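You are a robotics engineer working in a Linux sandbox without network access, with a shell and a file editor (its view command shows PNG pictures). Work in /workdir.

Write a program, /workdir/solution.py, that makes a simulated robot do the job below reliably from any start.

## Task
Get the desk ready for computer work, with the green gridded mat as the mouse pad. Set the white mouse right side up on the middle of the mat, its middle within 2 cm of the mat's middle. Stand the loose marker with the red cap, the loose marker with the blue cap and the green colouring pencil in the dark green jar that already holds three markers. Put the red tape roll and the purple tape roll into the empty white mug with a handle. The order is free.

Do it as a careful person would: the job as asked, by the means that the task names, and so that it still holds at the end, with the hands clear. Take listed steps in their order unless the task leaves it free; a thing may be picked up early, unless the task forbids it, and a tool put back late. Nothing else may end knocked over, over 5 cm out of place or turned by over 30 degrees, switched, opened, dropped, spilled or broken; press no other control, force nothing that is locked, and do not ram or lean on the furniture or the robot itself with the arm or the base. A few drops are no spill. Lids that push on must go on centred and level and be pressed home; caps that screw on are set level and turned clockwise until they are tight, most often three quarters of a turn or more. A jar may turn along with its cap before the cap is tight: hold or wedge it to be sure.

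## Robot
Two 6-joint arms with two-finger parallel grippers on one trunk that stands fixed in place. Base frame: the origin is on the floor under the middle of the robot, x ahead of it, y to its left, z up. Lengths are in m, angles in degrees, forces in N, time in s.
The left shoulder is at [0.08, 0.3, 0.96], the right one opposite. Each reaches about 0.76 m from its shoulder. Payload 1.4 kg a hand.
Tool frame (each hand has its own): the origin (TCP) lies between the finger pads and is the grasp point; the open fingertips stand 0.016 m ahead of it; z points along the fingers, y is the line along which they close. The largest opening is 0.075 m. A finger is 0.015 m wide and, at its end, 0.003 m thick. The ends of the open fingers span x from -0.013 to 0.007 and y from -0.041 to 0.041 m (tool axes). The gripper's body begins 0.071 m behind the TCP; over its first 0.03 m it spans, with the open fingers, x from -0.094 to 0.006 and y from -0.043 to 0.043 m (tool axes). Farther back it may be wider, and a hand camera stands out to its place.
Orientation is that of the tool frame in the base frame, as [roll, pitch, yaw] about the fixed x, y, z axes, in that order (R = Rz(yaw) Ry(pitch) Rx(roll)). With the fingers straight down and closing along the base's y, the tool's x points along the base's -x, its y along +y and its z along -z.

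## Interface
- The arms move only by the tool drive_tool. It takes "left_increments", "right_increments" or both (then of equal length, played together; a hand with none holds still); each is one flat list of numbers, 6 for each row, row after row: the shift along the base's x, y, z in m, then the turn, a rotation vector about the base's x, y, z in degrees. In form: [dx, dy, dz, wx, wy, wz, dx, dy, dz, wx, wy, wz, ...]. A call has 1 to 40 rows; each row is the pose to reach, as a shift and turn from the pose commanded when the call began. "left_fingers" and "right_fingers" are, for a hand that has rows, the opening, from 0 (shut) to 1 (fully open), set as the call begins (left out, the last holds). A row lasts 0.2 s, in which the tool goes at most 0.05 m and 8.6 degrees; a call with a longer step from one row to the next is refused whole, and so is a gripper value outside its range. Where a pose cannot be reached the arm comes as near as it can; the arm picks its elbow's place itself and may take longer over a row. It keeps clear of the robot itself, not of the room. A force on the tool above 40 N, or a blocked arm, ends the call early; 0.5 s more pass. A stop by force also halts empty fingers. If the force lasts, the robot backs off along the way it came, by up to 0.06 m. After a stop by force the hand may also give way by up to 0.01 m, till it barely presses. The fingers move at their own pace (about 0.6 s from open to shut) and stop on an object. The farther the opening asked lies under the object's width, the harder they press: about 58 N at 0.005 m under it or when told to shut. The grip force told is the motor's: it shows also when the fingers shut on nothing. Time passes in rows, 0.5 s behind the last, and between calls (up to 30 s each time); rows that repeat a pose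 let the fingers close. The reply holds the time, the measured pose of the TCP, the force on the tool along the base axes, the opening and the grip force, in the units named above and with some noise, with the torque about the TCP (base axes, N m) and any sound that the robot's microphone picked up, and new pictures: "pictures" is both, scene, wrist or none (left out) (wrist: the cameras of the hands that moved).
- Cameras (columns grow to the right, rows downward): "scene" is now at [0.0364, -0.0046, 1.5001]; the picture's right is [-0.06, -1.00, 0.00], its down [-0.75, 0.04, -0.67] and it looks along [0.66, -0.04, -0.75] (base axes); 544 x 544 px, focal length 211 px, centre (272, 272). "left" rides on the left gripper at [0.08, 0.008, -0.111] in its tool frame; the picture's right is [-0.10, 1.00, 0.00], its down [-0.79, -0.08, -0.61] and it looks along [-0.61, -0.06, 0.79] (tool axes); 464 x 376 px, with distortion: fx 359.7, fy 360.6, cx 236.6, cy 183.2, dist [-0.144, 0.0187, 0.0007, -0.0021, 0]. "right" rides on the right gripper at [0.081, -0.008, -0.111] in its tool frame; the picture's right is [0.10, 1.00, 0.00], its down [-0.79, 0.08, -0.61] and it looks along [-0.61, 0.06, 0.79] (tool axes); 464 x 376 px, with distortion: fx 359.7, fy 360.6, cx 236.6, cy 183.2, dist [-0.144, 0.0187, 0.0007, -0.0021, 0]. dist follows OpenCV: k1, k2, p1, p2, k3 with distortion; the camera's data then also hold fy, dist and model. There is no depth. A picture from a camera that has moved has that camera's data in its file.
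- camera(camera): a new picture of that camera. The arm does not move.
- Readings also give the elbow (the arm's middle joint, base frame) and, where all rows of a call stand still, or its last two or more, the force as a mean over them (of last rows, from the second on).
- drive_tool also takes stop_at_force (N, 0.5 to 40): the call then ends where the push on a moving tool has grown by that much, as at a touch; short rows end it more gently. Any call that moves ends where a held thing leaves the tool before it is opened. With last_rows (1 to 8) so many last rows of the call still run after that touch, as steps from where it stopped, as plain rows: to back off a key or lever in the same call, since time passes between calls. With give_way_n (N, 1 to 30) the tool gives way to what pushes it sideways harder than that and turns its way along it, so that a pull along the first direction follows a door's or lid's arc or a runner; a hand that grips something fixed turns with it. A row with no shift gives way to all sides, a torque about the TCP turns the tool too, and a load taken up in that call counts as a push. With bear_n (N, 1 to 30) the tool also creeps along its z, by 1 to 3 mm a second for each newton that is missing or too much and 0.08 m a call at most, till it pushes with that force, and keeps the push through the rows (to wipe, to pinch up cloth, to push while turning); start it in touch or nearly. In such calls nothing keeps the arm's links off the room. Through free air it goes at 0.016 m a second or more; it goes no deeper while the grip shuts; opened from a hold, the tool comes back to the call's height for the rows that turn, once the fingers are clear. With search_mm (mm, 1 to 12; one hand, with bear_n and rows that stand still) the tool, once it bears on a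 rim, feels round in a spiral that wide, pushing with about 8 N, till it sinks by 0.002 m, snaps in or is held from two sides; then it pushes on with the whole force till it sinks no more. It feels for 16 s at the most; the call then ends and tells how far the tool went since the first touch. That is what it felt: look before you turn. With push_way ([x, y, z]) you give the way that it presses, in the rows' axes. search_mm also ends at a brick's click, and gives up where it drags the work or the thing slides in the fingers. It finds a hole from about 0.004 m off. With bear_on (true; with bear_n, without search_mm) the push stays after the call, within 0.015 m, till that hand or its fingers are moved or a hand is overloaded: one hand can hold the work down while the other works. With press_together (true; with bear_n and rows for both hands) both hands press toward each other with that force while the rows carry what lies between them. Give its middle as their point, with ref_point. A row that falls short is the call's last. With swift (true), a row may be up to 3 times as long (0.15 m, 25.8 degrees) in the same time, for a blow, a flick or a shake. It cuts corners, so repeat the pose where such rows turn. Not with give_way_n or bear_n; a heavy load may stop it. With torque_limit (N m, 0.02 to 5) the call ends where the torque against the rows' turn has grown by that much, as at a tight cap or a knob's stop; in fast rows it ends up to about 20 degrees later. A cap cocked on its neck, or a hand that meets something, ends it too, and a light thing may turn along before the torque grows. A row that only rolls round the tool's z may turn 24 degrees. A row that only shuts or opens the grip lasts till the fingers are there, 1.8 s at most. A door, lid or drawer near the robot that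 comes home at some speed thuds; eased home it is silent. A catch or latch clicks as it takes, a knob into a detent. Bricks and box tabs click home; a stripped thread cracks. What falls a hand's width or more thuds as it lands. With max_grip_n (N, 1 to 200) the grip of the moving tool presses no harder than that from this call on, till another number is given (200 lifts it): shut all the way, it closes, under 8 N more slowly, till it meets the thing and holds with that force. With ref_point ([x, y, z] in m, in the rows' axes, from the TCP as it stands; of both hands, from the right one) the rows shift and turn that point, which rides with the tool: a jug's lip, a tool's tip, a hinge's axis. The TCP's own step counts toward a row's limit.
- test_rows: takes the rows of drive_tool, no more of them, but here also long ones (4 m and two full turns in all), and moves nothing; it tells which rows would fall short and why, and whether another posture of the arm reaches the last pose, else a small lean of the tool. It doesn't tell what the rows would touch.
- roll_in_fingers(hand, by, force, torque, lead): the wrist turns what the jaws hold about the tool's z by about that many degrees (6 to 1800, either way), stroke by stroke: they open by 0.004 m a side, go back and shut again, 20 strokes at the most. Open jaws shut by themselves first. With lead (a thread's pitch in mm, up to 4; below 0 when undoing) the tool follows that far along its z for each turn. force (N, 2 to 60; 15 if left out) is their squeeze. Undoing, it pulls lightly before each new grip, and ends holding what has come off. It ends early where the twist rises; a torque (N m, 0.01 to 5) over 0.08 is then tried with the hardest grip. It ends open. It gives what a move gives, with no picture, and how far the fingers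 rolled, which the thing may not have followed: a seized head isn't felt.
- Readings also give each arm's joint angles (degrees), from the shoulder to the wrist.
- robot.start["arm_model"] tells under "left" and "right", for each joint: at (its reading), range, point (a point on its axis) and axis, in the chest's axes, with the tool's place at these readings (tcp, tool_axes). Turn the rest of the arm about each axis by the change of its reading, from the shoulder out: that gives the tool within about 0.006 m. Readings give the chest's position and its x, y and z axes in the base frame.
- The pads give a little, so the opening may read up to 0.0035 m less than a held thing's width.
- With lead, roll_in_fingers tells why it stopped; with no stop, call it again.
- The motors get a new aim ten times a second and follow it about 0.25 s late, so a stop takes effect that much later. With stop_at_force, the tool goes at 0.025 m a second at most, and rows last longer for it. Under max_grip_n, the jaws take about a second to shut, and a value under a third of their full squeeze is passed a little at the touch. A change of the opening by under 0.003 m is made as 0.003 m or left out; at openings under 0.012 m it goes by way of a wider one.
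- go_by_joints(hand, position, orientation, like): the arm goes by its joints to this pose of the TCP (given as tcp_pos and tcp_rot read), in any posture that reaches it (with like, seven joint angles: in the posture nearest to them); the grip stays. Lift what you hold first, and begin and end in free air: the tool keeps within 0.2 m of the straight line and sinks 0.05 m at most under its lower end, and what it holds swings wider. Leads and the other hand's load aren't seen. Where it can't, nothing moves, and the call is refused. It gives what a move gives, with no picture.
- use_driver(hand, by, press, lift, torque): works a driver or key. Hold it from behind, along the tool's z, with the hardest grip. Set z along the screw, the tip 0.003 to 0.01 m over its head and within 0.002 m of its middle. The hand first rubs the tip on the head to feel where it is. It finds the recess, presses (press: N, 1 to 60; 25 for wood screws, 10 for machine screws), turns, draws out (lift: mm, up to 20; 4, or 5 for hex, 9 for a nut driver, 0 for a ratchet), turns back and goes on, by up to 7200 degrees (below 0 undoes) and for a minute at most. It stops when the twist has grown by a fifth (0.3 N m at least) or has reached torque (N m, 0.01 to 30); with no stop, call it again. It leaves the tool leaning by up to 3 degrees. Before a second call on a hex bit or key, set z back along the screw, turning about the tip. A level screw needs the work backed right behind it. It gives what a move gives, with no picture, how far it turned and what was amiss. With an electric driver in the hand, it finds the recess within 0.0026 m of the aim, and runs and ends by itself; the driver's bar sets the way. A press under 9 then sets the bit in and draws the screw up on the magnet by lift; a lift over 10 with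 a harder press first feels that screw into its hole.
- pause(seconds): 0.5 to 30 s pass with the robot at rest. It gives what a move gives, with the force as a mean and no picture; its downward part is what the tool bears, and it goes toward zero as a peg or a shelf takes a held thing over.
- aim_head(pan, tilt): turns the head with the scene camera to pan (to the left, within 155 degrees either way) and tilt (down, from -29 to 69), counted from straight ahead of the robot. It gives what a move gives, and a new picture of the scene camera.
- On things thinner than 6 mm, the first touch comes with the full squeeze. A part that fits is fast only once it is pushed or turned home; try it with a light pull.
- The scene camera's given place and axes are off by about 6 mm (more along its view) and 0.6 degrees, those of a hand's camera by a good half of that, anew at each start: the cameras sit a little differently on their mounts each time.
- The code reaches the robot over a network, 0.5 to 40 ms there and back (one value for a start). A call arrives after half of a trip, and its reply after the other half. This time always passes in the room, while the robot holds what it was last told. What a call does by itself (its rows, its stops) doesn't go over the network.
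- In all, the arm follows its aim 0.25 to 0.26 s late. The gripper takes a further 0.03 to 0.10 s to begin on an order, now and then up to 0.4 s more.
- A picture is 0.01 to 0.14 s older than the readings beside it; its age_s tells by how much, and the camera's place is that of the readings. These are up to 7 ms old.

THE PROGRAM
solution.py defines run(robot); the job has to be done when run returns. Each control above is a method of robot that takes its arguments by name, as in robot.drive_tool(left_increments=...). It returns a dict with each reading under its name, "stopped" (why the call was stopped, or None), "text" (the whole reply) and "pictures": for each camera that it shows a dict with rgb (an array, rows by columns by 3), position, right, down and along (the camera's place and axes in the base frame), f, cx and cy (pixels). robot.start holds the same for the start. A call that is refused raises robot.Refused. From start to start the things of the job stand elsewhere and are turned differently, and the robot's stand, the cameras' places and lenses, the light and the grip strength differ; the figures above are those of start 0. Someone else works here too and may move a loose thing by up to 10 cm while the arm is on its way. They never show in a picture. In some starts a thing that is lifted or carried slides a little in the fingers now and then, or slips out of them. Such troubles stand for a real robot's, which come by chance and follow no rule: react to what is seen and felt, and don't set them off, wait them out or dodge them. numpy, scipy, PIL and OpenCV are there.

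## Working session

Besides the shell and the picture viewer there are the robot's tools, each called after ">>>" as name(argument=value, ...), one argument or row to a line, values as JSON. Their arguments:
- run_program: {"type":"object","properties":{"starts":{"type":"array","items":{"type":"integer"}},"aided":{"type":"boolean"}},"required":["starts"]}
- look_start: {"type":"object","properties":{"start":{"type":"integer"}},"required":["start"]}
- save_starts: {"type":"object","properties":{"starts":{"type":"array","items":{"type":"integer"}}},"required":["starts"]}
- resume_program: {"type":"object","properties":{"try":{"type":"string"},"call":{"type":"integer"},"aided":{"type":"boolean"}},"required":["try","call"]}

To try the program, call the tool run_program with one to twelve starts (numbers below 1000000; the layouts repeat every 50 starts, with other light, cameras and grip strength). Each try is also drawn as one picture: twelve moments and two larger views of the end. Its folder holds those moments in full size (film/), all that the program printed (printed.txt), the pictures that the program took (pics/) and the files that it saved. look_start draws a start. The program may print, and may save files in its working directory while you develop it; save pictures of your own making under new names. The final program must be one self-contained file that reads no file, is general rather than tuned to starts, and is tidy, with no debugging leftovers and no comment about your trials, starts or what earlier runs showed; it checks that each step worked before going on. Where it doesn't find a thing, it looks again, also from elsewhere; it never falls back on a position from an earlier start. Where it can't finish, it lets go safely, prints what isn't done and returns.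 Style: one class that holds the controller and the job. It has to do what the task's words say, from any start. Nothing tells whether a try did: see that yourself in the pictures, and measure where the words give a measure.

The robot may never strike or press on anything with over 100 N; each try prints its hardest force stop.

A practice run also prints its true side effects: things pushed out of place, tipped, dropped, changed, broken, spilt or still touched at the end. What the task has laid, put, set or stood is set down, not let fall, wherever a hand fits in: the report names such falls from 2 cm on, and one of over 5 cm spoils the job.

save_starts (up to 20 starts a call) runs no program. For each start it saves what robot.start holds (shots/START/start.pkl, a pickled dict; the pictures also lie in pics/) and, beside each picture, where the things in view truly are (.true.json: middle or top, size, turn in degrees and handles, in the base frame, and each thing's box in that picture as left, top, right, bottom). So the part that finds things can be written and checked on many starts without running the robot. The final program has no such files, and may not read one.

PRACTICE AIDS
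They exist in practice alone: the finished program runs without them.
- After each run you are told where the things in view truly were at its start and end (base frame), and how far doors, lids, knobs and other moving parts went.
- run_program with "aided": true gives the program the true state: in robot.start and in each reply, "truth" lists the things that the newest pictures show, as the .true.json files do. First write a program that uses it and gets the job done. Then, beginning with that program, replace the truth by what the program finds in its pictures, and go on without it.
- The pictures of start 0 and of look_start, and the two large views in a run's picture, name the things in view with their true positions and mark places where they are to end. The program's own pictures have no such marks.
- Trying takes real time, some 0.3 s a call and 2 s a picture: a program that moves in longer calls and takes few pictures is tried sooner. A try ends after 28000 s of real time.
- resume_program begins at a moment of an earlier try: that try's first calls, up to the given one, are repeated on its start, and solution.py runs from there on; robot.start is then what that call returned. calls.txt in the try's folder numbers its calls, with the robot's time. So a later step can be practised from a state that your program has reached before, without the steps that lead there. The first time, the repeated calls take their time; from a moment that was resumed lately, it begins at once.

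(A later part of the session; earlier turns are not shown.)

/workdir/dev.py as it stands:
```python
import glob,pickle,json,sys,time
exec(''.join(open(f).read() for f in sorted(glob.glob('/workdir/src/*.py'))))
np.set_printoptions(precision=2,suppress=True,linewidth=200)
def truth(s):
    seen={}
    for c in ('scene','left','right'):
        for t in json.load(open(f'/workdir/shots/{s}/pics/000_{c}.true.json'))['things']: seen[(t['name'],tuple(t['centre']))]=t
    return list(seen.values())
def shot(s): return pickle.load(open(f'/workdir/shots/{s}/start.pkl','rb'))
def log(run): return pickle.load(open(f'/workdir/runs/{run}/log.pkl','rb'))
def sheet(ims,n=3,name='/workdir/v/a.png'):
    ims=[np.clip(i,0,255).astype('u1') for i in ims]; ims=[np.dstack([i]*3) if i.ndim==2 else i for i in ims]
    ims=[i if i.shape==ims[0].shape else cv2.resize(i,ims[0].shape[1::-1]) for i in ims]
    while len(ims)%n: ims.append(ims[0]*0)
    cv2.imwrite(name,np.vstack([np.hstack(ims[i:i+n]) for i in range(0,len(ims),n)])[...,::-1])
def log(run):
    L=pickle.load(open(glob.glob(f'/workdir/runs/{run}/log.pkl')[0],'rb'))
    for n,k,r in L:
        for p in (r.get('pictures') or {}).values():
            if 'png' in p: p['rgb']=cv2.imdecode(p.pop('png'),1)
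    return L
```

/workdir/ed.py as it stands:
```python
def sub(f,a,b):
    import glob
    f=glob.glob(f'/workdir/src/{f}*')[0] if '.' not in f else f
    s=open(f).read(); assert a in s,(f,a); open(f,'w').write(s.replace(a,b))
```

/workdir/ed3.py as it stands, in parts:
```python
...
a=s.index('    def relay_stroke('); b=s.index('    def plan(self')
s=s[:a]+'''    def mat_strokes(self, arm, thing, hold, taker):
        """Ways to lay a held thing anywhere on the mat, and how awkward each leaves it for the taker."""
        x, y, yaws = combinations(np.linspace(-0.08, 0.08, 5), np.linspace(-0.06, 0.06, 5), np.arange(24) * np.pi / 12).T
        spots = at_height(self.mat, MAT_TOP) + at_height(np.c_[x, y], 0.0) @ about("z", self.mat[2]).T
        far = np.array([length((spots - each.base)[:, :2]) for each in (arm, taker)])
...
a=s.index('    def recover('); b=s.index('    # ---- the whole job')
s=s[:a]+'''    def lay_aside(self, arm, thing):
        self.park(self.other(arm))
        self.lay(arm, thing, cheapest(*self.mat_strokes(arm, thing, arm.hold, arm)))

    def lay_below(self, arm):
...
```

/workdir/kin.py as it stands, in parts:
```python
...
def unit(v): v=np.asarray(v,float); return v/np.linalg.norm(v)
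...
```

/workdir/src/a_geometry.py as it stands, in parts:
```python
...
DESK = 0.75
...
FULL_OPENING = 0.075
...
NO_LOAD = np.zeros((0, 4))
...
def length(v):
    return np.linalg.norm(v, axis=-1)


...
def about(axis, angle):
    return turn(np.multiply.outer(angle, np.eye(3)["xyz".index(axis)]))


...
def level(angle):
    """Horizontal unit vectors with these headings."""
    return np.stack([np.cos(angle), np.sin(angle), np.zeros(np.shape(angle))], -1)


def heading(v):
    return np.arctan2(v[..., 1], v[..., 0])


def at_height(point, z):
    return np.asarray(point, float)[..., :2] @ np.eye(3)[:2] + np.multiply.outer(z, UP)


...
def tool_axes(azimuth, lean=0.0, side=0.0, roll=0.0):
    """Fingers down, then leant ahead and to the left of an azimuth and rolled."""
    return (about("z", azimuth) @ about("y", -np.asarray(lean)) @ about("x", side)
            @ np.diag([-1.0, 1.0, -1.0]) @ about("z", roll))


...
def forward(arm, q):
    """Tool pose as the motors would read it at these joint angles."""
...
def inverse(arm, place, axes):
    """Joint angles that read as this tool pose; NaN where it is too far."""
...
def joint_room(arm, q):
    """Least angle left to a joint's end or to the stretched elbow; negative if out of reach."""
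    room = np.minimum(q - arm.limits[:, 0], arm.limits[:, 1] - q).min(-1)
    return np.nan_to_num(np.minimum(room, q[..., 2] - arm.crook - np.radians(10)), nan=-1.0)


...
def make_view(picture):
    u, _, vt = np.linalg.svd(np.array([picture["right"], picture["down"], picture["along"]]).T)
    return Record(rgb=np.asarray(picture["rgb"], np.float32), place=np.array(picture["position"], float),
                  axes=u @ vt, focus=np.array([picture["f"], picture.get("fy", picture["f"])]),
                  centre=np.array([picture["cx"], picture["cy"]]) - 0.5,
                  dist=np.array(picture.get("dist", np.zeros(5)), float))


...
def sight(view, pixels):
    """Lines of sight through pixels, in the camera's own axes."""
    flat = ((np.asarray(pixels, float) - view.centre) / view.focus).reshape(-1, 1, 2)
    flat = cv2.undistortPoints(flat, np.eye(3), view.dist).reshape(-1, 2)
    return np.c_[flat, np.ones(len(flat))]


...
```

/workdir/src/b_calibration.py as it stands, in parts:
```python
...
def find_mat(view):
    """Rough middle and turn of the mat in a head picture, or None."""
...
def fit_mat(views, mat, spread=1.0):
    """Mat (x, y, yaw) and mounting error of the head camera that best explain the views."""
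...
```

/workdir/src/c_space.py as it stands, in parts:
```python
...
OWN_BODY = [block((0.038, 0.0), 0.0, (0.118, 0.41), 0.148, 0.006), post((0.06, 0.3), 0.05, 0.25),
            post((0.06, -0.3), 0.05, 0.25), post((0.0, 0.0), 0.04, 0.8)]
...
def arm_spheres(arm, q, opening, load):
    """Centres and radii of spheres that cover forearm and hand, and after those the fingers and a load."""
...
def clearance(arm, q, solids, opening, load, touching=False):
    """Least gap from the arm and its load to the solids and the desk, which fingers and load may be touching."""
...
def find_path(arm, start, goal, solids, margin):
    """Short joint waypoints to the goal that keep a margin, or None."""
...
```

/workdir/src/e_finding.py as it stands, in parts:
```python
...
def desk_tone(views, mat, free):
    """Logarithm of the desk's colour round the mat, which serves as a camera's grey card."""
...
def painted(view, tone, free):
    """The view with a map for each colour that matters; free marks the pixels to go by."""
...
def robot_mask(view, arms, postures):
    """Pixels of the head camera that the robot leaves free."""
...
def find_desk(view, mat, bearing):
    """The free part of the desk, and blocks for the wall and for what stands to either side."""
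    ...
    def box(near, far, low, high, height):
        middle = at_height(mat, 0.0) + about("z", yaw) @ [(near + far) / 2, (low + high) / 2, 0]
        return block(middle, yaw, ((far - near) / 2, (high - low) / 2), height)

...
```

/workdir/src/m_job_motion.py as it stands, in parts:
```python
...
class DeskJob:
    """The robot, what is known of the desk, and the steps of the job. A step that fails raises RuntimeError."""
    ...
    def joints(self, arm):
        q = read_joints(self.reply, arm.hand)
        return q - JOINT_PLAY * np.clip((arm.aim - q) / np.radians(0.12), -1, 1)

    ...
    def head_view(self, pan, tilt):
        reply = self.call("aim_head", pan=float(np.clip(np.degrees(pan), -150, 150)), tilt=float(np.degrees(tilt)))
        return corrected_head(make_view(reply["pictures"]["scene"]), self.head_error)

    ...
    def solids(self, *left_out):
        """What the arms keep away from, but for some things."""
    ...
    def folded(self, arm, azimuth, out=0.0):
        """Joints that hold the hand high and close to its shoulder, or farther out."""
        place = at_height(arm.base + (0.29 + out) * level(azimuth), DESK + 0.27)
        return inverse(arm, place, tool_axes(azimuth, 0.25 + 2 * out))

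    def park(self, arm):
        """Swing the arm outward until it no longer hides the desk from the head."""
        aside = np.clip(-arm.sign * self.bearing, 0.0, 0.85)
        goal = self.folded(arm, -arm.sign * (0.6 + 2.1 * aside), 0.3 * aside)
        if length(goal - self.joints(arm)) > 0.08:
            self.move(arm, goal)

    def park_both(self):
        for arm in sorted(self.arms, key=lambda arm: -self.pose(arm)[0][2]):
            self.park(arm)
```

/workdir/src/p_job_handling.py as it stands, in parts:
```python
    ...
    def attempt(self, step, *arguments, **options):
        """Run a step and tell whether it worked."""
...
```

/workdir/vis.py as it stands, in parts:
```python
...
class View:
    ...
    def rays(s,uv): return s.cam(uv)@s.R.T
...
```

View /workdir/v/a.png

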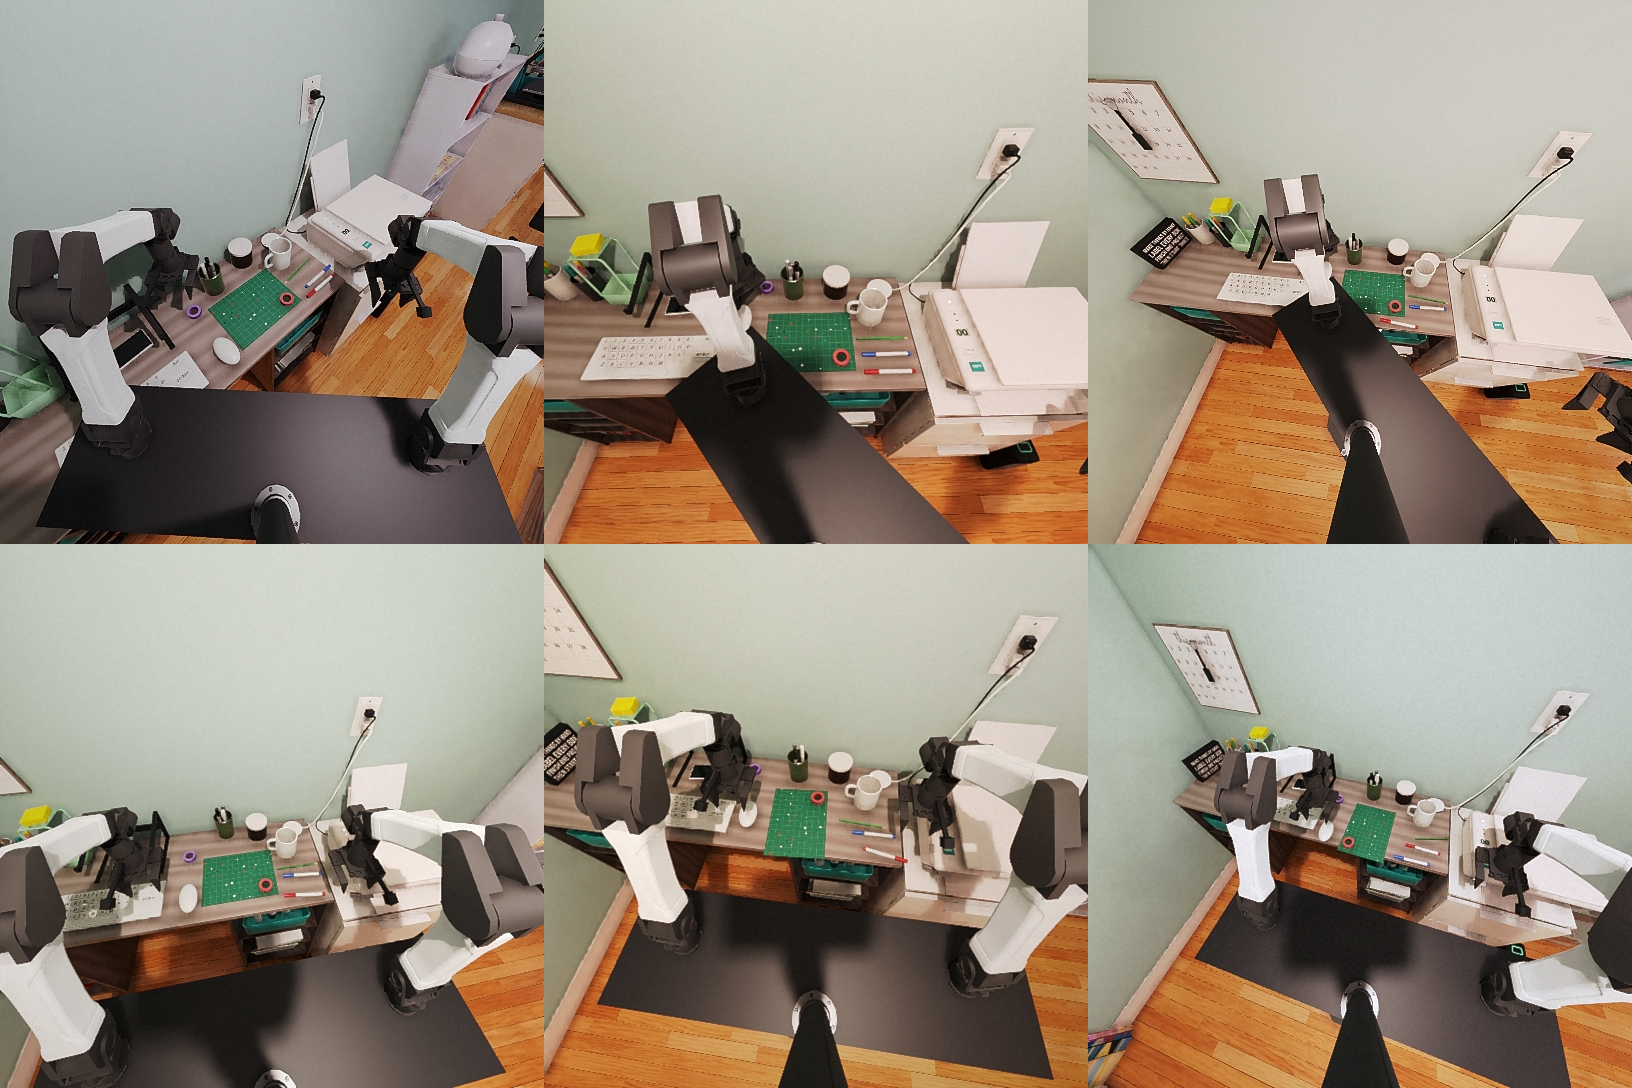

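```bash
cd /workdir; cat > k1.py <<'E'
from dev import *
S=shot(36)
class R: start=S; Refused=ValueError
j=DeskJob(R); a=j.arms[0]
print(np.degrees(a.limits).T, a.base, a.links, np.degrees(a.crook))
for r,h,lean in [(0.29,.27,.25),(0.26,.27,.25),(0.24,.27,.25),(0.22,.27,.25),(0.24,.27,.1),(0.24,.27,0),(0.22,.27,0.1),(0.2,.27,0.1),(0.24,.32,.25),(0.26,.3,.4),(0.2,.3,0.25)]:
    q=inverse(a,at_height(a.base+r*level(0.),DESK+h),tool_axes(0.,lean))
    c,rad=arm_spheres(a,q,FULL_OPENING,NO_LOAD)
    ext=(c[:,0]+rad-a.base[0]); k=ext.argmax()
    print(r,h,lean,np.degrees(q).round(),'room',np.degrees(joint_room(a,q)).round(),'ext',ext.max().round(3),k,'own',clearance(a,q[None],OWN_BODY,FULL_OPENING,NO_LOAD).round(3))
q=j.joints(a); c,rad=arm_spheres(a,q,FULL_OPENING,NO_LOAD); print((c@level(np.pi/4)+rad).max())
for az in (0,.2,.4,.6,.785):
    q=j.folded(a,az); c,rad=arm_spheres(a,q,FULL_OPENING,NO_LOAD); print(az,(c@level(np.pi/4)+rad).max())
E
python3 k1.py; cat src/d_grasps.py; sed -n 150,260p src/b_calibration.py
```

```text
[[-148.  -88.    2.  -88.    2. -118.]
 [ 173.  118.  175.   88.  178.  118.]] [0.06 0.3  0.96] (np.float64(0.020000000000000004), np.float64(0.2640361528276005), np.float64(0.2522644842224129), np.float64(0.07398255083613994)) 13.742202512976947
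0.29 0.27 0.25 [ 0.  1. 94. 71. 90.  0.] room 17.0 ext 0.395 0 own [0.15]
0.26 0.27 0.25 [  0.  -6. 100.  71.  90.   0.] room 17.0 ext 0.365 0 own [0.13]
0.24 0.27 0.25 [  0. -10. 104.  72.  90.   0.] room 16.0 ext 0.345 0 own [0.12]
0.22 0.27 0.25 [  0. -14. 107.  73.  90.   0.] room 15.0 ext 0.325 0 own [0.11]
0.24 0.27 0.1 [ 0. -2. 97. 80. 90.  0.] room 8.0 ext 0.372 0 own [0.14]
0.24 0.27 0 [ 0.  3. 92. 85. 90.  0.] room 3.0 ext 0.39 0 own [0.15]
0.22 0.27 0.1 [  0.  -6. 101.  80.  90.   0.] room 8.0 ext 0.352 0 own [0.13]
0.2 0.27 0.1 [  0. -11. 104.  81.  90.   0.] room 7.0 ext 0.332 0 own [0.12]
0.24 0.32 0.25 [ 0. -7. 89. 83. 90.  0.] room 5.0 ext 0.345 0 own [0.16]
0.26 0.3 0.4 [  0. -12. 100.  70.  90.   0.] room 18.0 ext 0.337 0 own [0.13]
0.2 0.3 0.25 [  0. -17. 102.  81.  90.   0.] room 7.0 ext 0.305 0 own [0.13]
0.6119368552638761
0 0.5583523947497548
0.2 0.5957684448587481
0.4 0.6241672952958085
0.6 0.6438593926002985
0.785 0.6498651208141827
# ---------------------------------------------------------------- things and how to hold them

def pen_shape(long, radius, anchor, sides, ends):
    """A pen along x. Its edges are sought at sides (x, y, part) and ends (x, way, part)."""
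    half = long / 2 - radius
    return Record(kind="pen", half=np.array([half, 0.0]), radius=radius, height=2 * radius, thin=0.8 * radius,
                  sides=np.array(sides), ends=np.array(ends), anchor=anchor, overhang=0.05, tries=200,
                  sure=0.75 if anchor else 0.6, pinched=2 * radius + np.array([-0.004, 0.004]),
                  released=2 * radius + 0.007,
                  balls=np.array([[x, 0, 0, radius] for x in np.linspace(-half, half, 9)]))


def round_shape(kind, radius, inner, height, sure, across=(-1, 1)):
    """A ring or a vessel. Its wall is sought at these places across its width, from flank (-1) to flank (1)."""
    return Record(kind=kind, half=np.zeros(2), radius=radius, inner=inner, height=height, thin=0.004, anchor=0.0,
                  across=across, stations=np.linspace(-0.4, 0.4, int(height / 0.012)) * height, overhang=0.0,
                  tries=4000, sure=sure, pinched=radius - inner + np.array([-0.005, 0.007]),
                  released=radius - inner + 0.0105,
                  balls=np.c_[(radius - height / 2) * level(np.arange(8) * np.pi / 4), np.full(8, height / 2)])


MARKER = pen_shape(0.14, 0.0062, 0.048,
                   [[x, y, 0] for x in np.r_[-0.064, np.linspace(0.03, 0.064, 6)] for y in (0.0063, -0.0063)]
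                   + [[x, y, 1] for x in np.linspace(-0.054, 0.02, 9) for y in (0.0056, -0.0056)],
                   [[0.07, 1, 0], [0.07, 1, 0], [0.025, -1, 0], [-0.069, -1, 0]])
PENCIL = pen_shape(0.158, 0.0035, 0.0,
                   [[x, y, y > 0] for x in np.linspace(-0.068, 0.068, 18) for y in (0.0035, -0.0035)],
                   [[0.073 * way, way, part] for way in (1, -1) for part in (0, 1)])
ROLL = round_shape("roll", 0.023, 0.0145, 0.015, 0.7)
MUG = round_shape("mug", 0.04, 0.036, 0.095, 0.68)
JAR = round_shape("jar", 0.0345, 0.0325, 0.1, 0.68, (-1, -0.5, 0, 0.5, 1))
CANDLE = round_shape("candle", 0.04, 0.04, 0.087, 0.43)
MOUSE = Record(kind="mouse", half=np.array([0.0185, 0.0]), radius=0.029, height=0.033, thin=0.01, anchor=0.0,
               dome=np.array([0.049, 0.0295, 0.0165]), overhang=0.0, tries=1500, sure=0.85, pinched=(0.053, 0.066),
               balls=np.array([[x, y, 0, 0.0165] for x, y in ((0.031, 0), (-0.031, 0), (0, 0.0125), (0, -0.0125))]))
VESSEL_FLOOR = DESK + 0.005
# How far someone else may move a thing.
FARTHEST_SHIFT = 0.1
# What an edge that is out of sight scores; one that is plainly there scores about 1.
UNSEEN = 0.2
# The part of a shape that is told by its colour alone.
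FACE = 2
# How far to the left of straight ahead a vessel is looked at, one after the other.
SWINGS = (0.0, 0.6, -0.6)


def make_thing(name, shape, colours, vessel=None):
    """Something to be found on the desk; place is None while it is not known to lie there."""
    return Record(name=name, shape=shape, colours=colours, vessel=vessel, place=None, axes=None,
                  missed_at=None, missed_with=[], brought=False, done=False, failures=0, relays=0)


def solids_of(thing):
    """The body of a thing on the desk, and then what stands out of it."""
    shape, yaw = thing.shape, heading(thing.axes[:, 0])
    solids = [block(thing.place, yaw, shape.half, shape.height + 0.001, shape.radius)]
    if shape is MUG:
        solids.append(block(thing.place + 0.055 * level(yaw), yaw, (0.016, 0.0), 0.085, 0.007))
    if shape is JAR:
        solids.append(post(thing.place, 0.028, 0.15))
    return solids


def load_of(shape, place, axes):
    """Spheres that cover a thing with this pose."""
    return np.c_[place + shape.balls[:, :3] @ axes.T, shape.balls[:, 3]]


def biting(points, axes, tip_height):
    """Tool places that put the fingers' middle line through points, their lowest corner at a height."""
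    rise = axes[:, 2]
    corner = np.abs(rise[:, 0]) * 0.006
    back = (tip_height + corner - points[:, 2]) / (rise @ FINGER_WAY)
    return points - apply(axes, FINGER_TIP - back[:, None] * FINGER_WAY)


def pen_grasps(shape, near_end):
    """Grasps across a pen, with its longer part toward the tool's x."""
    insets = (0.013, 0.023) if near_end else (0.05, 0.07, 0.03, 0.016, 0.095, 0.12)
    end, inset, lean, side = combinations((0, np.pi), insets, np.radians(np.arange(-25, 26, 5)),
                                          np.radians(np.arange(-12, 13, 3))).T
    axes = tool_axes(end, 0.0, side) @ about("y", lean)
    points = level(end) * (shape.half[0] + shape.radius - inset)[:, None]
    opening = 2 * shape.radius + 0.013
    cost = (side * 0.033 / shape.radius) ** 2 * 4 + ((lean - 0.12) / 0.35) ** 2 + 20 * np.abs(inset - insets[0])
    tips = -shape.radius + np.abs(np.sin(side)) * opening / 4
    return biting(points, axes, tips), axes, cost, opening


def roll_grasps(shape, _):
    """Grasps on the wall of a roll, one finger in its hole; at the end of the reach, nearer and less deep."""
    azimuth, lean, wall, short = combinations(np.radians(np.arange(0, 360, 10)), np.radians(np.r_[0:50:5, 50:61:2]),
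                                              (1, -1), (0.0, 0.004)).T
    axes = tool_axes(azimuth, lean)
    points = axes[:, :, 1] * (0.0165 * wall)[:, None] - level(azimuth) * short[:, None] + shape.height / 2 * UP
    cost = ((lean - 0.33) / 0.3) ** 2 + 8 * (short > 0)
    return biting(points, axes, 0.003 + short - shape.height / 2), axes, cost, 0.028


def mouse_grasps(shape, _):
    """Grasps across the middle of the mouse; where room is short, askew and with one finger close to it."""
    end, skew, lean, side, offset = combinations((0, np.pi), np.radians([-20, -10, 0, 10, 20]),
                                                 np.radians(np.arange(-10, 51, 7.5)),
                                                 np.radians([-10, -5, 0, 5, 10]), (-1, -0.5, 0, 0.5, 1)).T
    axes = tool_axes(end + skew, 0.0, side) @ about("y", -lean)
    spare = FULL_OPENING / 2 - length(axes[:, :, 1] * shape.dome) - 0.002
    points = axes[:, :, 1] * (offset * spare)[:, None] - 0.006 * UP
    tips = 0.002 - shape.height / 2 + np.abs(np.sin(side)) * FULL_OPENING / 2
    cost = ((lean - 0.25) / 0.4) ** 2 + (side / 0.09) ** 2 + (skew / 0.2) ** 2 + 2 * offset ** 2
    return biting(points, axes, tips), axes, cost, FULL_OPENING


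def approach(places, axes):
    """Strokes that come to these tool poses from behind and, at last, from above."""
    above = places + 0.025 * UP
    return np.stack([above + 0.035 * unit(UP - 2 * axes[:, :, 2]), above, places], 1)


def grasps_of(arm, thing, solids, near_end=True):
    """The grasps that an arm can make on a thing, easiest first; poses are in the thing's own axes."""
    family = {"pen": pen_grasps, "roll": roll_grasps, "mouse": mouse_grasps}[thing.shape.kind]
    places, axes, cost, opening = family(thing.shape, near_end)
    strokes = approach(thing.place + places @ thing.axes.T, thing.axes @ axes)
    q, cramp = stroke_costs(arm, strokes, thing.axes @ axes, solids, opening, NO_LOAD)
    cost = cost + cramp + likeness(thing.axes @ axes, thing.missed_with)
    return [Record(arm=arm, place=places[k], axes=axes[k], opening=opening, hover=q[k, 0], cost=cost[k])
            for k in np.argsort(cost) if np.isfinite(cost[k])]


def hold_of(shape, grasp):
    """Pose of a thing in the tool frame once it is held by this grasp."""
    place = -grasp.place @ grasp.axes
    place[1] = np.copysign((shape.radius + shape.inner) / 2, place[1]) if shape.kind == "roll" else 0.0
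    return Record(shape=shape, place=place, axes=grasp.axes.T, opening=grasp.opening)


def cheapest(strokes, extra=0.0):
    """The best of many strokes, or None."""
    cost = strokes.cost + extra
    if not np.isfinite(cost).any():
        return None
    k = np.argmin(cost)
    return Record(joints=strokes.joints[k], places=strokes.places[k], axes=strokes.axes[k], cost=strokes.cost[k])


def apart(axes, others):
    """Roughly the angle between orientations."""
    return np.linalg.norm(axes - others, axis=(-2, -1)) / np.sqrt(2)


def likeness(axes, failed):
    """A cost for orientations that are like those that have failed."""
    return sum(8 * ramp(apart(axes, other), 0.5, 0.0) for other in failed)


def lay_strokes(arm, hold, spots, yaws, cost, solids):
    """Ways to lay the held thing down on these spots, each turned by the yaw that goes with it."""
    axes = about("z", yaws) @ hold.axes.T
    places = approach(spots + hold.shape.height / 2 * UP - axes @ hold.place, axes)
    q, cramp = stroke_costs(arm, places, axes, solids, hold.opening, load_of(hold.shape, hold.place, hold.axes))
    return Record(joints=q, places=places, axes=axes, cost=cost + cramp)


@cache
def mug_entries(place, axis):
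    """The ways in which a hand fits into the mug with a roll that has this place and axis in the tool frame.

    Gives the hand's orientations, the TCP's place from the middle of the rim as the
    lowest point enters, how much deeper it can go, and the roll's depth then.
    """
    across = unit(np.cross(axis, [0.0, 1.0, 0.0]))
    rim = ROLL.radius * level(np.arange(16) * np.pi / 8)[:, :2] @ [across, np.cross(axis, across)]
    faces = [place + rim + way * ROLL.height / 2 * np.array(axis) for way in (1, -1)]
    points = np.concatenate(faces + [finger_points(0.017, np.arange(0.016, -0.051, -0.003))])
    axes = tool_axes(0.0, *combinations(np.radians(np.arange(0, 51, 5)), np.radians(np.arange(-25, 26, 5))).T)
    turned = points @ axes.transpose(0, 2, 1)
    flat, lowest = turned[..., :2], turned[..., 2].min(1)
    depth, middle, fitting = np.zeros(len(axes)), np.zeros((len(axes), 2)), np.arange(len(axes))
    for trial in np.arange(0.03, 0.075, 0.002):
        inside = (turned[fitting, :, 2] < (lowest[fitting] + trial)[:, None])[..., None]
        centre = (np.where(inside, flat[fitting], 1).min(1) + np.where(inside, flat[fitting], -1).max(1)) / 2
        for share in 0.09 / np.arange(2, 14):
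            away = np.where(inside, flat[fitting] - centre[:, None], 0)
            centre += share * away[np.arange(len(away)), np.argmax(length(away), 1)]
        fits = length(away).max(1) < MUG.inner - 0.002
        fitting = fitting[fits]
        depth[fitting], middle[fitting] = trial, centre[fits]
    sunk = depth + lowest - (axes @ place)[:, 2]
    return [column[depth > 0] for column in (axes, -at_height(middle, lowest), depth, sunk)]


def mug_strokes(arm, hold, mug, floor, solids):
    """Ways to reach down into the mug with a held roll, the nearer to the floor the better."""
    axes, entry, depth, sunk = mug_entries(tuple(hold.place.round(4)), tuple(hold.axes[:, 2].round(2)))
    k, swing = combinations(np.arange(len(depth)), np.arange(-90, 91, 15)).T
    turned = about("z", heading(mug.place - arm.base) + np.radians(swing))
    entry = at_height(mug.place, DESK + MUG.height) + apply(turned, entry[k])
    places = np.stack([entry + 0.018 * UP, entry - depth[k, None] * UP], 1)
    q, cramp = stroke_costs(arm, places, turned @ axes[k], solids, 0.017, NO_LOAD)
    fall = DESK + MUG.height - sunk[k] - ROLL.height / 2 - floor
    return Record(joints=q, places=places, axes=turned @ axes[k], cost=cramp + (fall / 0.017) ** 3)


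def pen_ends(hold):
    """The tip of a held pen that goes down, and the way to it, in the tool frame."""
    way = hold.axes[:, 0] * np.sign(hold.axes[0, 0])
    return hold.place + way * (hold.shape.half[0] + hold.shape.radius), way


def jar_strokes(arm, hold, jar, solids):
    """Ways to bring a held pen over the jar's rim from the side and to lower it inside the wall."""
    foot, way = pen_ends(hold)
    swing, slant = combinations(np.radians(np.arange(-45, 46, 7.5)), np.radians([0, 3, 6])).T
    azimuth = heading(jar.place - arm.base) + swing
    axes = tool_axes(azimuth, np.arctan2(way[0], way[2]) + slant)
    out, slope = -level(azimuth), -axes @ way
    entry = at_height(jar.place, DESK + JAR.height + 0.016) + out * (JAR.inner - hold.shape.radius - 0.007)
    feet = np.stack([entry + 0.03 * out, entry, entry - slope * (entry[:, 2:] - VESSEL_FLOOR + 0.003)], 1)
    places = feet - (axes @ foot)[:, None]
    q, cramp = stroke_costs(arm, places, axes, solids, 2 * hold.shape.radius + 0.006, NO_LOAD)
    return Record(joints=q, places=places, axes=axes, cost=cramp + (swing / 0.6) ** 2 + (slant / 0.1) ** 2)


def finger_mask(arm, opening):
    """Pixels of a hand camera that the arm's own fingers leave free."""
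    view = changed(arm.lens, place=arm.eye + arm.error[12:15], axes=turn(arm.error[15:18]) @ arm.eye_axes)
    points = finger_points(opening, FINGER_PROFILE[:, 0])
    free = np.ones(view.rgb.shape[:2], np.uint8)
    for side in (1, -1):
        cv2.fillConvexPoly(free, cv2.convexHull(project(view, points[points[:, 1] * side > 0]).astype(np.int32)), 0)
    return cv2.erode(free, np.ones((9, 9))).astype(np.float32)


def viewpoint(arm, points, wanted, solids, blockers=(), distance=0.25):
    """Joints from which the hand camera sees the points, looking as nearly along the wanted way as it can."""
    random = np.random.default_rng(0)
    middle = points.mean(0)
    swing, lean, side, roll, far, up, across = random.uniform(
        [-0.7, -0.3, -0.6, -1.9, 0.75, -0.5, -0.15], [0.7, 1.3, 0.6, 1.9, 1.7, -0.3, 0.15], (8000, 7)).T
    axes = tool_axes(heading(middle - arm.base) + swing, lean, side, roll)
    look = apply(axes, unit(np.c_[up, across, np.ones(len(up))]))
    q = joints_for(arm, middle - look * (far * distance)[:, None] - axes @ arm.eye, axes)
    cost = 6 * length(look - unit(wanted)) + 3 * np.abs(np.log(far)) + 0.2 * np.abs(roll)
    order = np.argsort(np.where(joint_room(arm, q) > 0.08, cost, np.inf))[:min(1500, (joint_room(arm, q) > 0.08).sum())]
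    q, cost = q[order], cost[order]
    eyes, eye_axes = eye_pose(arm, q)
    pixels = project(changed(arm.lens, place=eyes[:, None], axes=eye_axes), points)
    seen = sample(cv2.erode(finger_mask(arm, FULL_OPENING), np.ones((21, 21)), borderValue=0), pixels) > 0.5
    for blocker in blockers:
        rays = points + np.linspace(0.1, 0.8, 8)[:, None, None, None] * (eyes[:, None] - points)
        seen &= distance_to(blocker, rays).min(0) > -0.012
    gap = clearance(arm, q, list(solids) + list(blockers), FULL_OPENING, NO_LOAD)
    cost = np.where(gap > 0.02, cost + 15 * (1 - seen.mean(1)), np.inf)
    return q[np.argmin(cost)] if np.isfinite(cost).any() else None


def whole_arm(arm, q, opening, load):
    """Spheres (x, y, z, radius) that cover an arm from its shoulder to its load."""
    balls = np.column_stack(arm_spheres(arm, q, opening, load))
    upper = np.linspace(np.r_[arm.base, 0.034], balls[4] * [1, 1, 1, 0.7], 6, endpoint=False)
    keep = (balls[:, 3] > 0.015) | (balls[:, 3] == 0) | (np.arange(len(balls)) >= len(balls) - len(load))
    return np.r_[upper, balls[keep]]


def outline_of(arm, postures, opening, load):
    """The arm in these postures, as something for the other arm to keep away from."""
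    return Record(spheres=np.concatenate([whole_arm(arm, q, opening, load) for q in postures]) + [0, 0, 0, 0.02])


    normals = unit(project(view, points + 0.001 * ways) - project(view, points))[:, ::-1] * [1, -1]
    green = np.log(rgb[..., 1] + 30)
    shift = np.zeros(3)
    for step, sigma in ((0.0016, 3.0), (0.0005, 1.5), (0.00015, 1.0)):
        slope = np.dstack([ndimage.gaussian_filter(green, sigma, order=order) for order in ((0, 1), (1, 0))])
        trials = shift + combinations(*[np.arange(-7, 8) * step] * 3)
        across = (sample(slope, project(view, points - trials[:, None])) * normals).sum(-1)
        shift = trials[np.argmax(np.sqrt(np.abs(across)).sum(1))]
    return shift


def arm_misfit(arm, sightings, error):
    """Shift and turn by which the camera's aim misses (joint readings, true place, true axes) triples."""
    q, places, axes = (np.array(column) for column in zip(*sightings))
    place, turned = eye_pose(arm, q, error)
    return np.c_[place - places + (turned - axes) @ [0, 0, 0.2], turn_vector(turned @ axes.transpose(0, 2, 1))]


def fit_arm(arm, sightings, shift=None):
    """The errors of an arm that best explain the sightings and the shift of its camera."""
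    def misfit(x):
        error = x * ERROR_SPREAD
        gap = (arm_misfit(arm, sightings, error) / np.repeat([0.0006, 0.002], 3)).ravel()
        parts = [gap / (1 + (gap / 2.5) ** 2) ** 0.35, x]
        if shift is not None:
            parts.append((turn(-error[15:18]) @ (arm.eye + error[12:15]) - arm.eye - shift) / 0.0004)
        return np.concatenate(parts)

    return least_squares(misfit, arm.error / ERROR_SPREAD).x * ERROR_SPREAD
```

```bash
cd /workdir; cat > k2.py <<'E'
from dev import *
ims=[]
for s,(u,v) in {36:(312,98),39:(462,154),9:(474,155),2:(368,172),8:(480,104),31:(474,167)}.items():
    im=shot(s)['pictures']['scene']['rgb'][v-40:v+40,u-40:u+40]
    ims.append(cv2.resize(im,(480,480),interpolation=cv2.INTER_CUBIC))
sheet(ims)
E
python3 k2.py
cat > k3.py <<'E'
from dev import *
import os
for s in sorted(int(d) for d in os.listdir('shots')):
    S=shot(s); T=truth(s)
    class R: start=S; Refused=ValueError
    j=DeskJob(R); v=make_view(S['pictures']['scene']); mat=find_mat(v)
    if mat is None: print(s,'no mat'); continue
    free=robot_mask(v,j.arms,[j.joints(a) for a in j.arms])
    v=painted(v,desk_tone([v],mat,free),free)
    d,f=find_desk(v,mat,heading(mat))
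    k=[t for t in T if t['name']=='keyboard enter key'][0]['centre']; yaw=np.radians(45 if s in(9,36,39) else 0)
    w=f[0]; 
    print(s,'yaw err',np.degrees(heading(w.axes[:,0])-yaw).round(1),'back err',round((w.place@w.axes[:,0]-w.half[0]-.02-at_height(mat,0)@w.axes[:,0]+at_height(mat,0)@level(yaw)-(k@level(yaw)+.288))*1000),len(f))
E
python3 k3.py
```

```text
0 yaw err -0.4 back err -10 4
1 yaw err 0.3 back err -25 4
2 yaw err 0.2 back err 8 4
3 yaw err -0.2 back err -15 3
4 yaw err -1.1 back err 3 4
5 yaw err -0.4 back err -29 4
6 yaw err -1.4 back err -9 3
7 yaw err -0.2 back err -15 4
8 yaw err -0.9 back err 12 4
9 yaw err -0.1 back err -10 3
10 yaw err 0.0 back err -1 4
11 yaw err -0.3 back err -5 4
12 yaw err 0.6 back err 4 3
13 yaw err -0.2 back err -5 4
14 yaw err -0.7 back err -24 4
15 yaw err -0.2 back err -10 4
16 yaw err -0.4 back err -15 4
17 yaw err 0.4 back err -10 4
18 yaw err -0.6 back err -20 4
19 yaw err -0.1 back err -19 4
20 yaw err -0.3 back err -10 3
21 yaw err -1.0 back err -24 4
22 yaw err -0.2 back err -11 4
23 yaw err -0.6 back err -19 4
24 yaw err -0.5 back err -14 4
25 yaw err 0.4 back err 0 4
26 yaw err -0.1 back err -15 4
27 yaw err 0.5 back err -30 4
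28 yaw err -1.0 back err -10 4
29 yaw err -0.8 back err -19 4
30 yaw err -1.2 back err 9 4
31 yaw err -0.3 back err 4 4
32 yaw err -0.3 back err 9 3
33 yaw err -0.2 back err -6 3
34 yaw err -0.6 back err 4 4
35 yaw err -0.8 back err -1 4
36 yaw err 0.2 back err -15 4
39 yaw err -0.6 back err -21 3
```

View /workdir/v/a.png

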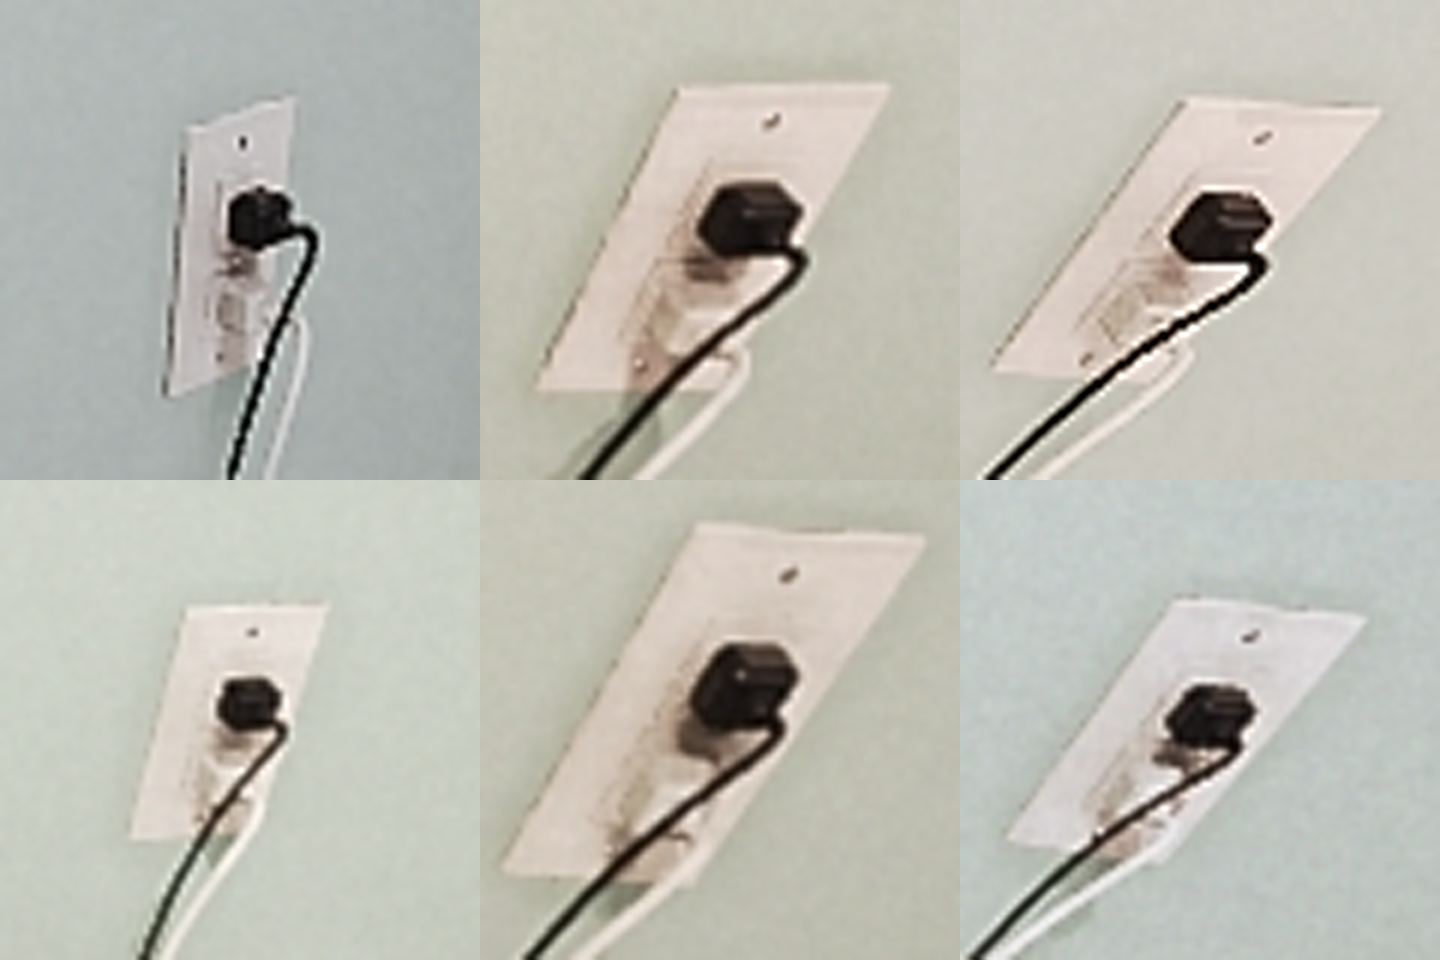

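```bash
cd /workdir; cat > k2.py <<'E'
from dev import *
A=np.zeros((3,3)); b=np.zeros(3); rays=[]
for s,(u,v,x,y) in {36:(312,98,242,143),39:(462,154,290,121),9:(474,155,302,137),2:(368,172,252,152),8:(480,104,309,94),31:(474,167,290,156)}.items():
    V=make_view(shot(s)['pictures']['scene']); px=np.array([[u-40+(x+.5)/6-.5,v-40+(y+.5)/6-.5]])
    r=unit(sight(V,px)@V.axes.T)[0]
    k=np.array([t for t in truth(s) if t['name']=='keyboard enter key'][0]['centre']); k[2]=0; R=about('z',np.radians(45 if s in(9,36,39) else 0))
    o=(V.place-k)@R; r=r@R; P=np.eye(3)-np.outer(r,r); A+=P; b+=P@o; rays.append((P,o))
p=np.linalg.solve(A,b); print(p*1000,[round(1000*length(P@(p-o))) for P,o in rays], np.sqrt(np.diag(np.linalg.inv(A)))*8)
E
python3 k2.py
```

```text
[ 271.58 -756.74 1246.39] [7, 8, 1, 9, 10, 9] [20.57 14.63  8.4 ]
```

```bash
cd /workdir; cat > ed7.py <<'E'
from ed import sub
sub('e_','box(back + 0.02, back + 0.5, -1.0, 1.0, 1.0)','box(back, back + 0.5, -1.0, 1.0, 1.0)')
sub('e_','np.arange(-45, 45, 0.5)','np.arange(-60, 60, 0.5)')
sub('m_','''        """Joints that hold the hand high and close to its shoulder, or farther out."""
        place = at_height(arm.base + (0.29 + out) * level(azimuth), DESK + 0.27)
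        return inverse(arm, place, tool_axes(azimuth, 0.25 + 2 * out))
''','''        """Joints that hold the hand high and close to its shoulder, or farther out or in."""
        place = at_height(arm.base + (0.29 + out) * level(azimuth), DESK + 0.27)
        return inverse(arm, place, tool_axes(azimuth, 0.25 + 2 * abs(out)))
''')
sub('m_','''        """Swing the arm outward until it no longer hides the desk from the head."""
        aside = np.clip(-arm.sign * self.bearing, 0.0, 0.85)
        goal = self.folded(arm, -arm.sign * (0.6 + 2.1 * aside), 0.3 * aside)
''','''        """Swing the arm outward until it no longer hides the desk, drawn in if the wall is near or not yet seen."""
        aside = np.clip(-arm.sign * self.bearing, 0.0, 0.85)
        goals = np.array([self.folded(arm, -arm.sign * (0.6 + 2.1 * aside), out)
                          for out in np.linspace(0.3 * aside, -0.09, 12)])
        gaps = clearance(arm, goals, self.furniture, FULL_OPENING, NO_LOAD)
        goal = goals[np.argmax(np.minimum(gaps, 0.04)) if self.furniture else -1]
''')
sub('n_','''            mat = find_mat(self.head_view(self.bearing + offset, np.radians(50)))
            if mat is not None:
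                break
            self.park_both()
        else:
            raise RuntimeError("the mat is nowhere to be seen")
        self.bearing = heading(mat)
        self.park_both()
''','''            view = self.head_view(self.bearing + offset, np.radians(50))
            self.mat = find_mat(view)
            if self.mat is not None:
                break
            self.attempt(self.park_both)
        else:
            raise RuntimeError("the mat is nowhere to be seen")
        self.bearing = heading(self.mat)
        self.furniture = find_desk(self.painted_head(view), self.mat, self.bearing)[1]
        self.attempt(self.park_both)
''')
sub('n_','fit_mat(views, mat if found is None else found)','fit_mat(views, self.mat if found is None else found)')
sub('n_','''        self.park(arm)
        if self.follow_mat''','''        self.attempt(self.park, arm)
        if self.follow_mat''')
sub('o_','''    def overview(self, pan=0.0, lower=0.0):
        """The desk as the head sees it: just above the picture's lower edge, where it is largest."""
        view = self.head_view(self.bearing + pan, self.tilt + lower)
        free = robot_mask(view, self.arms, [self.joints(arm) for arm in self.arms])
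        return painted(view, desk_tone([view], self.mat, free), free)
''','''    def painted_head(self, view):
        free = robot_mask(view, self.arms, [self.joints(arm) for arm in self.arms])
        return painted(view, desk_tone([view], self.mat, free), free)

    def overview(self, pan=0.0, lower=0.0):
        """The desk as the head sees it: just above the picture's lower edge, where it is largest."""
        return self.painted_head(self.head_view(self.bearing + pan, self.tilt + lower))
''')
E
python3 ed7.py
cat > k3.py <<'E'
from dev import *
import os
for s in sorted(int(d) for d in os.listdir('shots')):
    S=shot(s); T=truth(s)
    class R: start=S; Refused=ValueError
    j=DeskJob(R); v=make_view(S['pictures']['scene']); j.mat=mat=find_mat(v)
    v=j.painted_head(v); out=[]
    k=[t for t in T if t['name']=='keyboard enter key'][0]['centre']; yaw=np.radians(45 if s in(9,36,39) else 0)
    for b in (yaw-.95,yaw+.95,heading(mat)):
        d,f=find_desk(v,mat,b); w=f[0]
        out+=[np.degrees(heading(w.axes[:,0])-yaw).round(1),round((w.place@w.axes[:,0]-w.half[0]-at_height(mat,0)@w.axes[:,0]+at_height(mat,0)@level(yaw)-(k@level(yaw)+.288))*1000)]
    j.furniture=f; j.bearing=heading(mat); G=[]
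    def move(arm,goal):
        p=find_path(arm,j.folded(arm,arm.sign*j.joints(arm)[0]),goal,j.solids(),.025)
        G.append((length((forward(arm,goal)[0]-arm.base)[:2]).round(3),p and len(p)))
    j.move=move; j.park_both()
    print(s,np.array(out),[(float(a),b) for a,b in G])
E
python3 k3.py
```

```text
0 [ -0.4 -10.   -0.6 -10.   -0.4 -10. ] [(0.343, 1), (0.29, 1)]
1 [  0.1 -25.   -0.1 -25.    0.3 -25. ] [(0.29, 1), (0.328, 1)]
2 [0.1 8.  0.4 8.  0.2 8. ] [(0.29, 1), (0.315, 1)]
3 [  0.1 -15.   -0.1 -15.   -0.2 -15. ] [(0.328, 1), (0.29, 1)]
4 [-0.9  3.  -1.1  3.  -1.1  3. ] [(0.29, 1), (0.293, 1)]
5 [ -0.4 -29.   -0.6 -29.   -0.4 -29. ] [(0.348, 1), (0.29, 1)]
6 [-1.4 -9.  -1.6 -9.  -1.4 -9. ] [(0.346, 1), (0.29, 1)]
7 [  0.1 -15.   -0.1 -15.   -0.2 -15. ] [(0.29, 1), (0.294, 1)]
8 [-0.9 12.  -1.1 12.  -0.9 12. ] [(0.369, 1), (0.29, 1)]
9 [ -89.4   62.    90.4 -186.    -0.1  -10. ] [(0.545, 3), (0.29, 1)]
10 [ 0.1 -1.  -0.1 -1.   0.  -1. ] [(0.324, 1), (0.29, 1)]
11 [-0.4 -5.  -0.6 -5.  -0.3 -5. ] [(0.29, 1), (0.307, 1)]
12 [0.6 4.  0.4 4.  0.6 4. ] [(0.348, 1), (0.29, 1)]
13 [-0.4 -5.  -0.6 -5.  -0.2 -5. ] [(0.29, 1), (0.315, 1)]
14 [ -0.4 -24.   -0.6 -24.   -0.7 -24. ] [(0.313, 1), (0.29, 1)]
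15 [  0.1 -10.   -0.1 -10.   -0.2 -10. ] [(0.318, 1), (0.29, 1)]
16 [ -0.4 -15.   -0.1 -15.   -0.4 -15. ] [(0.29, 1), (0.332, 1)]
17 [  0.6 -10.    0.4 -10.    0.4 -10. ] [(0.29, 1), (0.293, 1)]
18 [ -0.4 -20.   -0.6 -20.   -0.6 -20. ] [(0.29, 1), (0.296, 1)]
19 [ -0.4 -19.   -0.1 -19.   -0.1 -19. ] [(0.29, 1), (0.316, 1)]
20 [ -0.4 -10.   -0.6 -10.   -0.3 -10. ] [(0.346, 1), (0.29, 1)]
21 [ -0.9 -24.   -1.1 -24.   -1.  -24. ] [(0.29, 1), (0.319, 1)]
22 [ -0.4 -11.   -0.1 -11.   -0.2 -11. ] [(0.29, 1), (0.312, 1)]
23 [ -0.4 -19.   -0.6 -19.   -0.6 -19. ] [(0.29, 1), (0.31, 1)]
24 [ -0.4 -14.   -0.1 -14.   -0.5 -14. ] [(0.322, 1), (0.29, 1)]
25 [0.6 0.  0.4 0.  0.4 0. ] [(0.308, 1), (0.29, 1)]
26 [  0.1 -15.   -0.1 -15.   -0.1 -15. ] [(0.29, 1), (0.296, 1)]
27 [  0.6 -30.    0.4 -30.    0.5 -30. ] [(0.316, 1), (0.29, 1)]
28 [ -0.9 -10.   -1.1 -10.   -1.  -10. ] [(0.29, 1), (0.29, 1)]
29 [ -0.9 -19.   -1.1 -19.   -0.8 -19. ] [(0.29, 1), (0.336, 1)]
30 [-1.4  9.  -1.6  9.  -1.2  9. ] [(0.29, 1), (0.296, 1)]
31 [-0.4  4.  -0.6  4.  -0.3  4. ] [(0.362, 1), (0.29, 1)]
32 [-0.4  9.  -0.6  5.  -0.3  9. ] [(0.317, 1), (0.29, 1)]
33 [-0.4 -6.  -0.1 -6.  -0.2 -6. ] [(0.29, 1), (0.315, 1)]
34 [-0.4  4.  -0.6  4.  -0.6  4. ] [(0.29, 1), (0.298, 1)]
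35 [-0.9 -1.  -1.1 -1.  -0.8 -1. ] [(0.29, 1), (0.312, 1)]
36 [  0.1 -15.   -0.1 -15.    0.2 -15. ] [(0.226, 3), (0.29, 1)]
39 [-89.9  51.   89.9 -77.   -0.6 -21. ] [(0.545, 3), (0.29, 1)]
```

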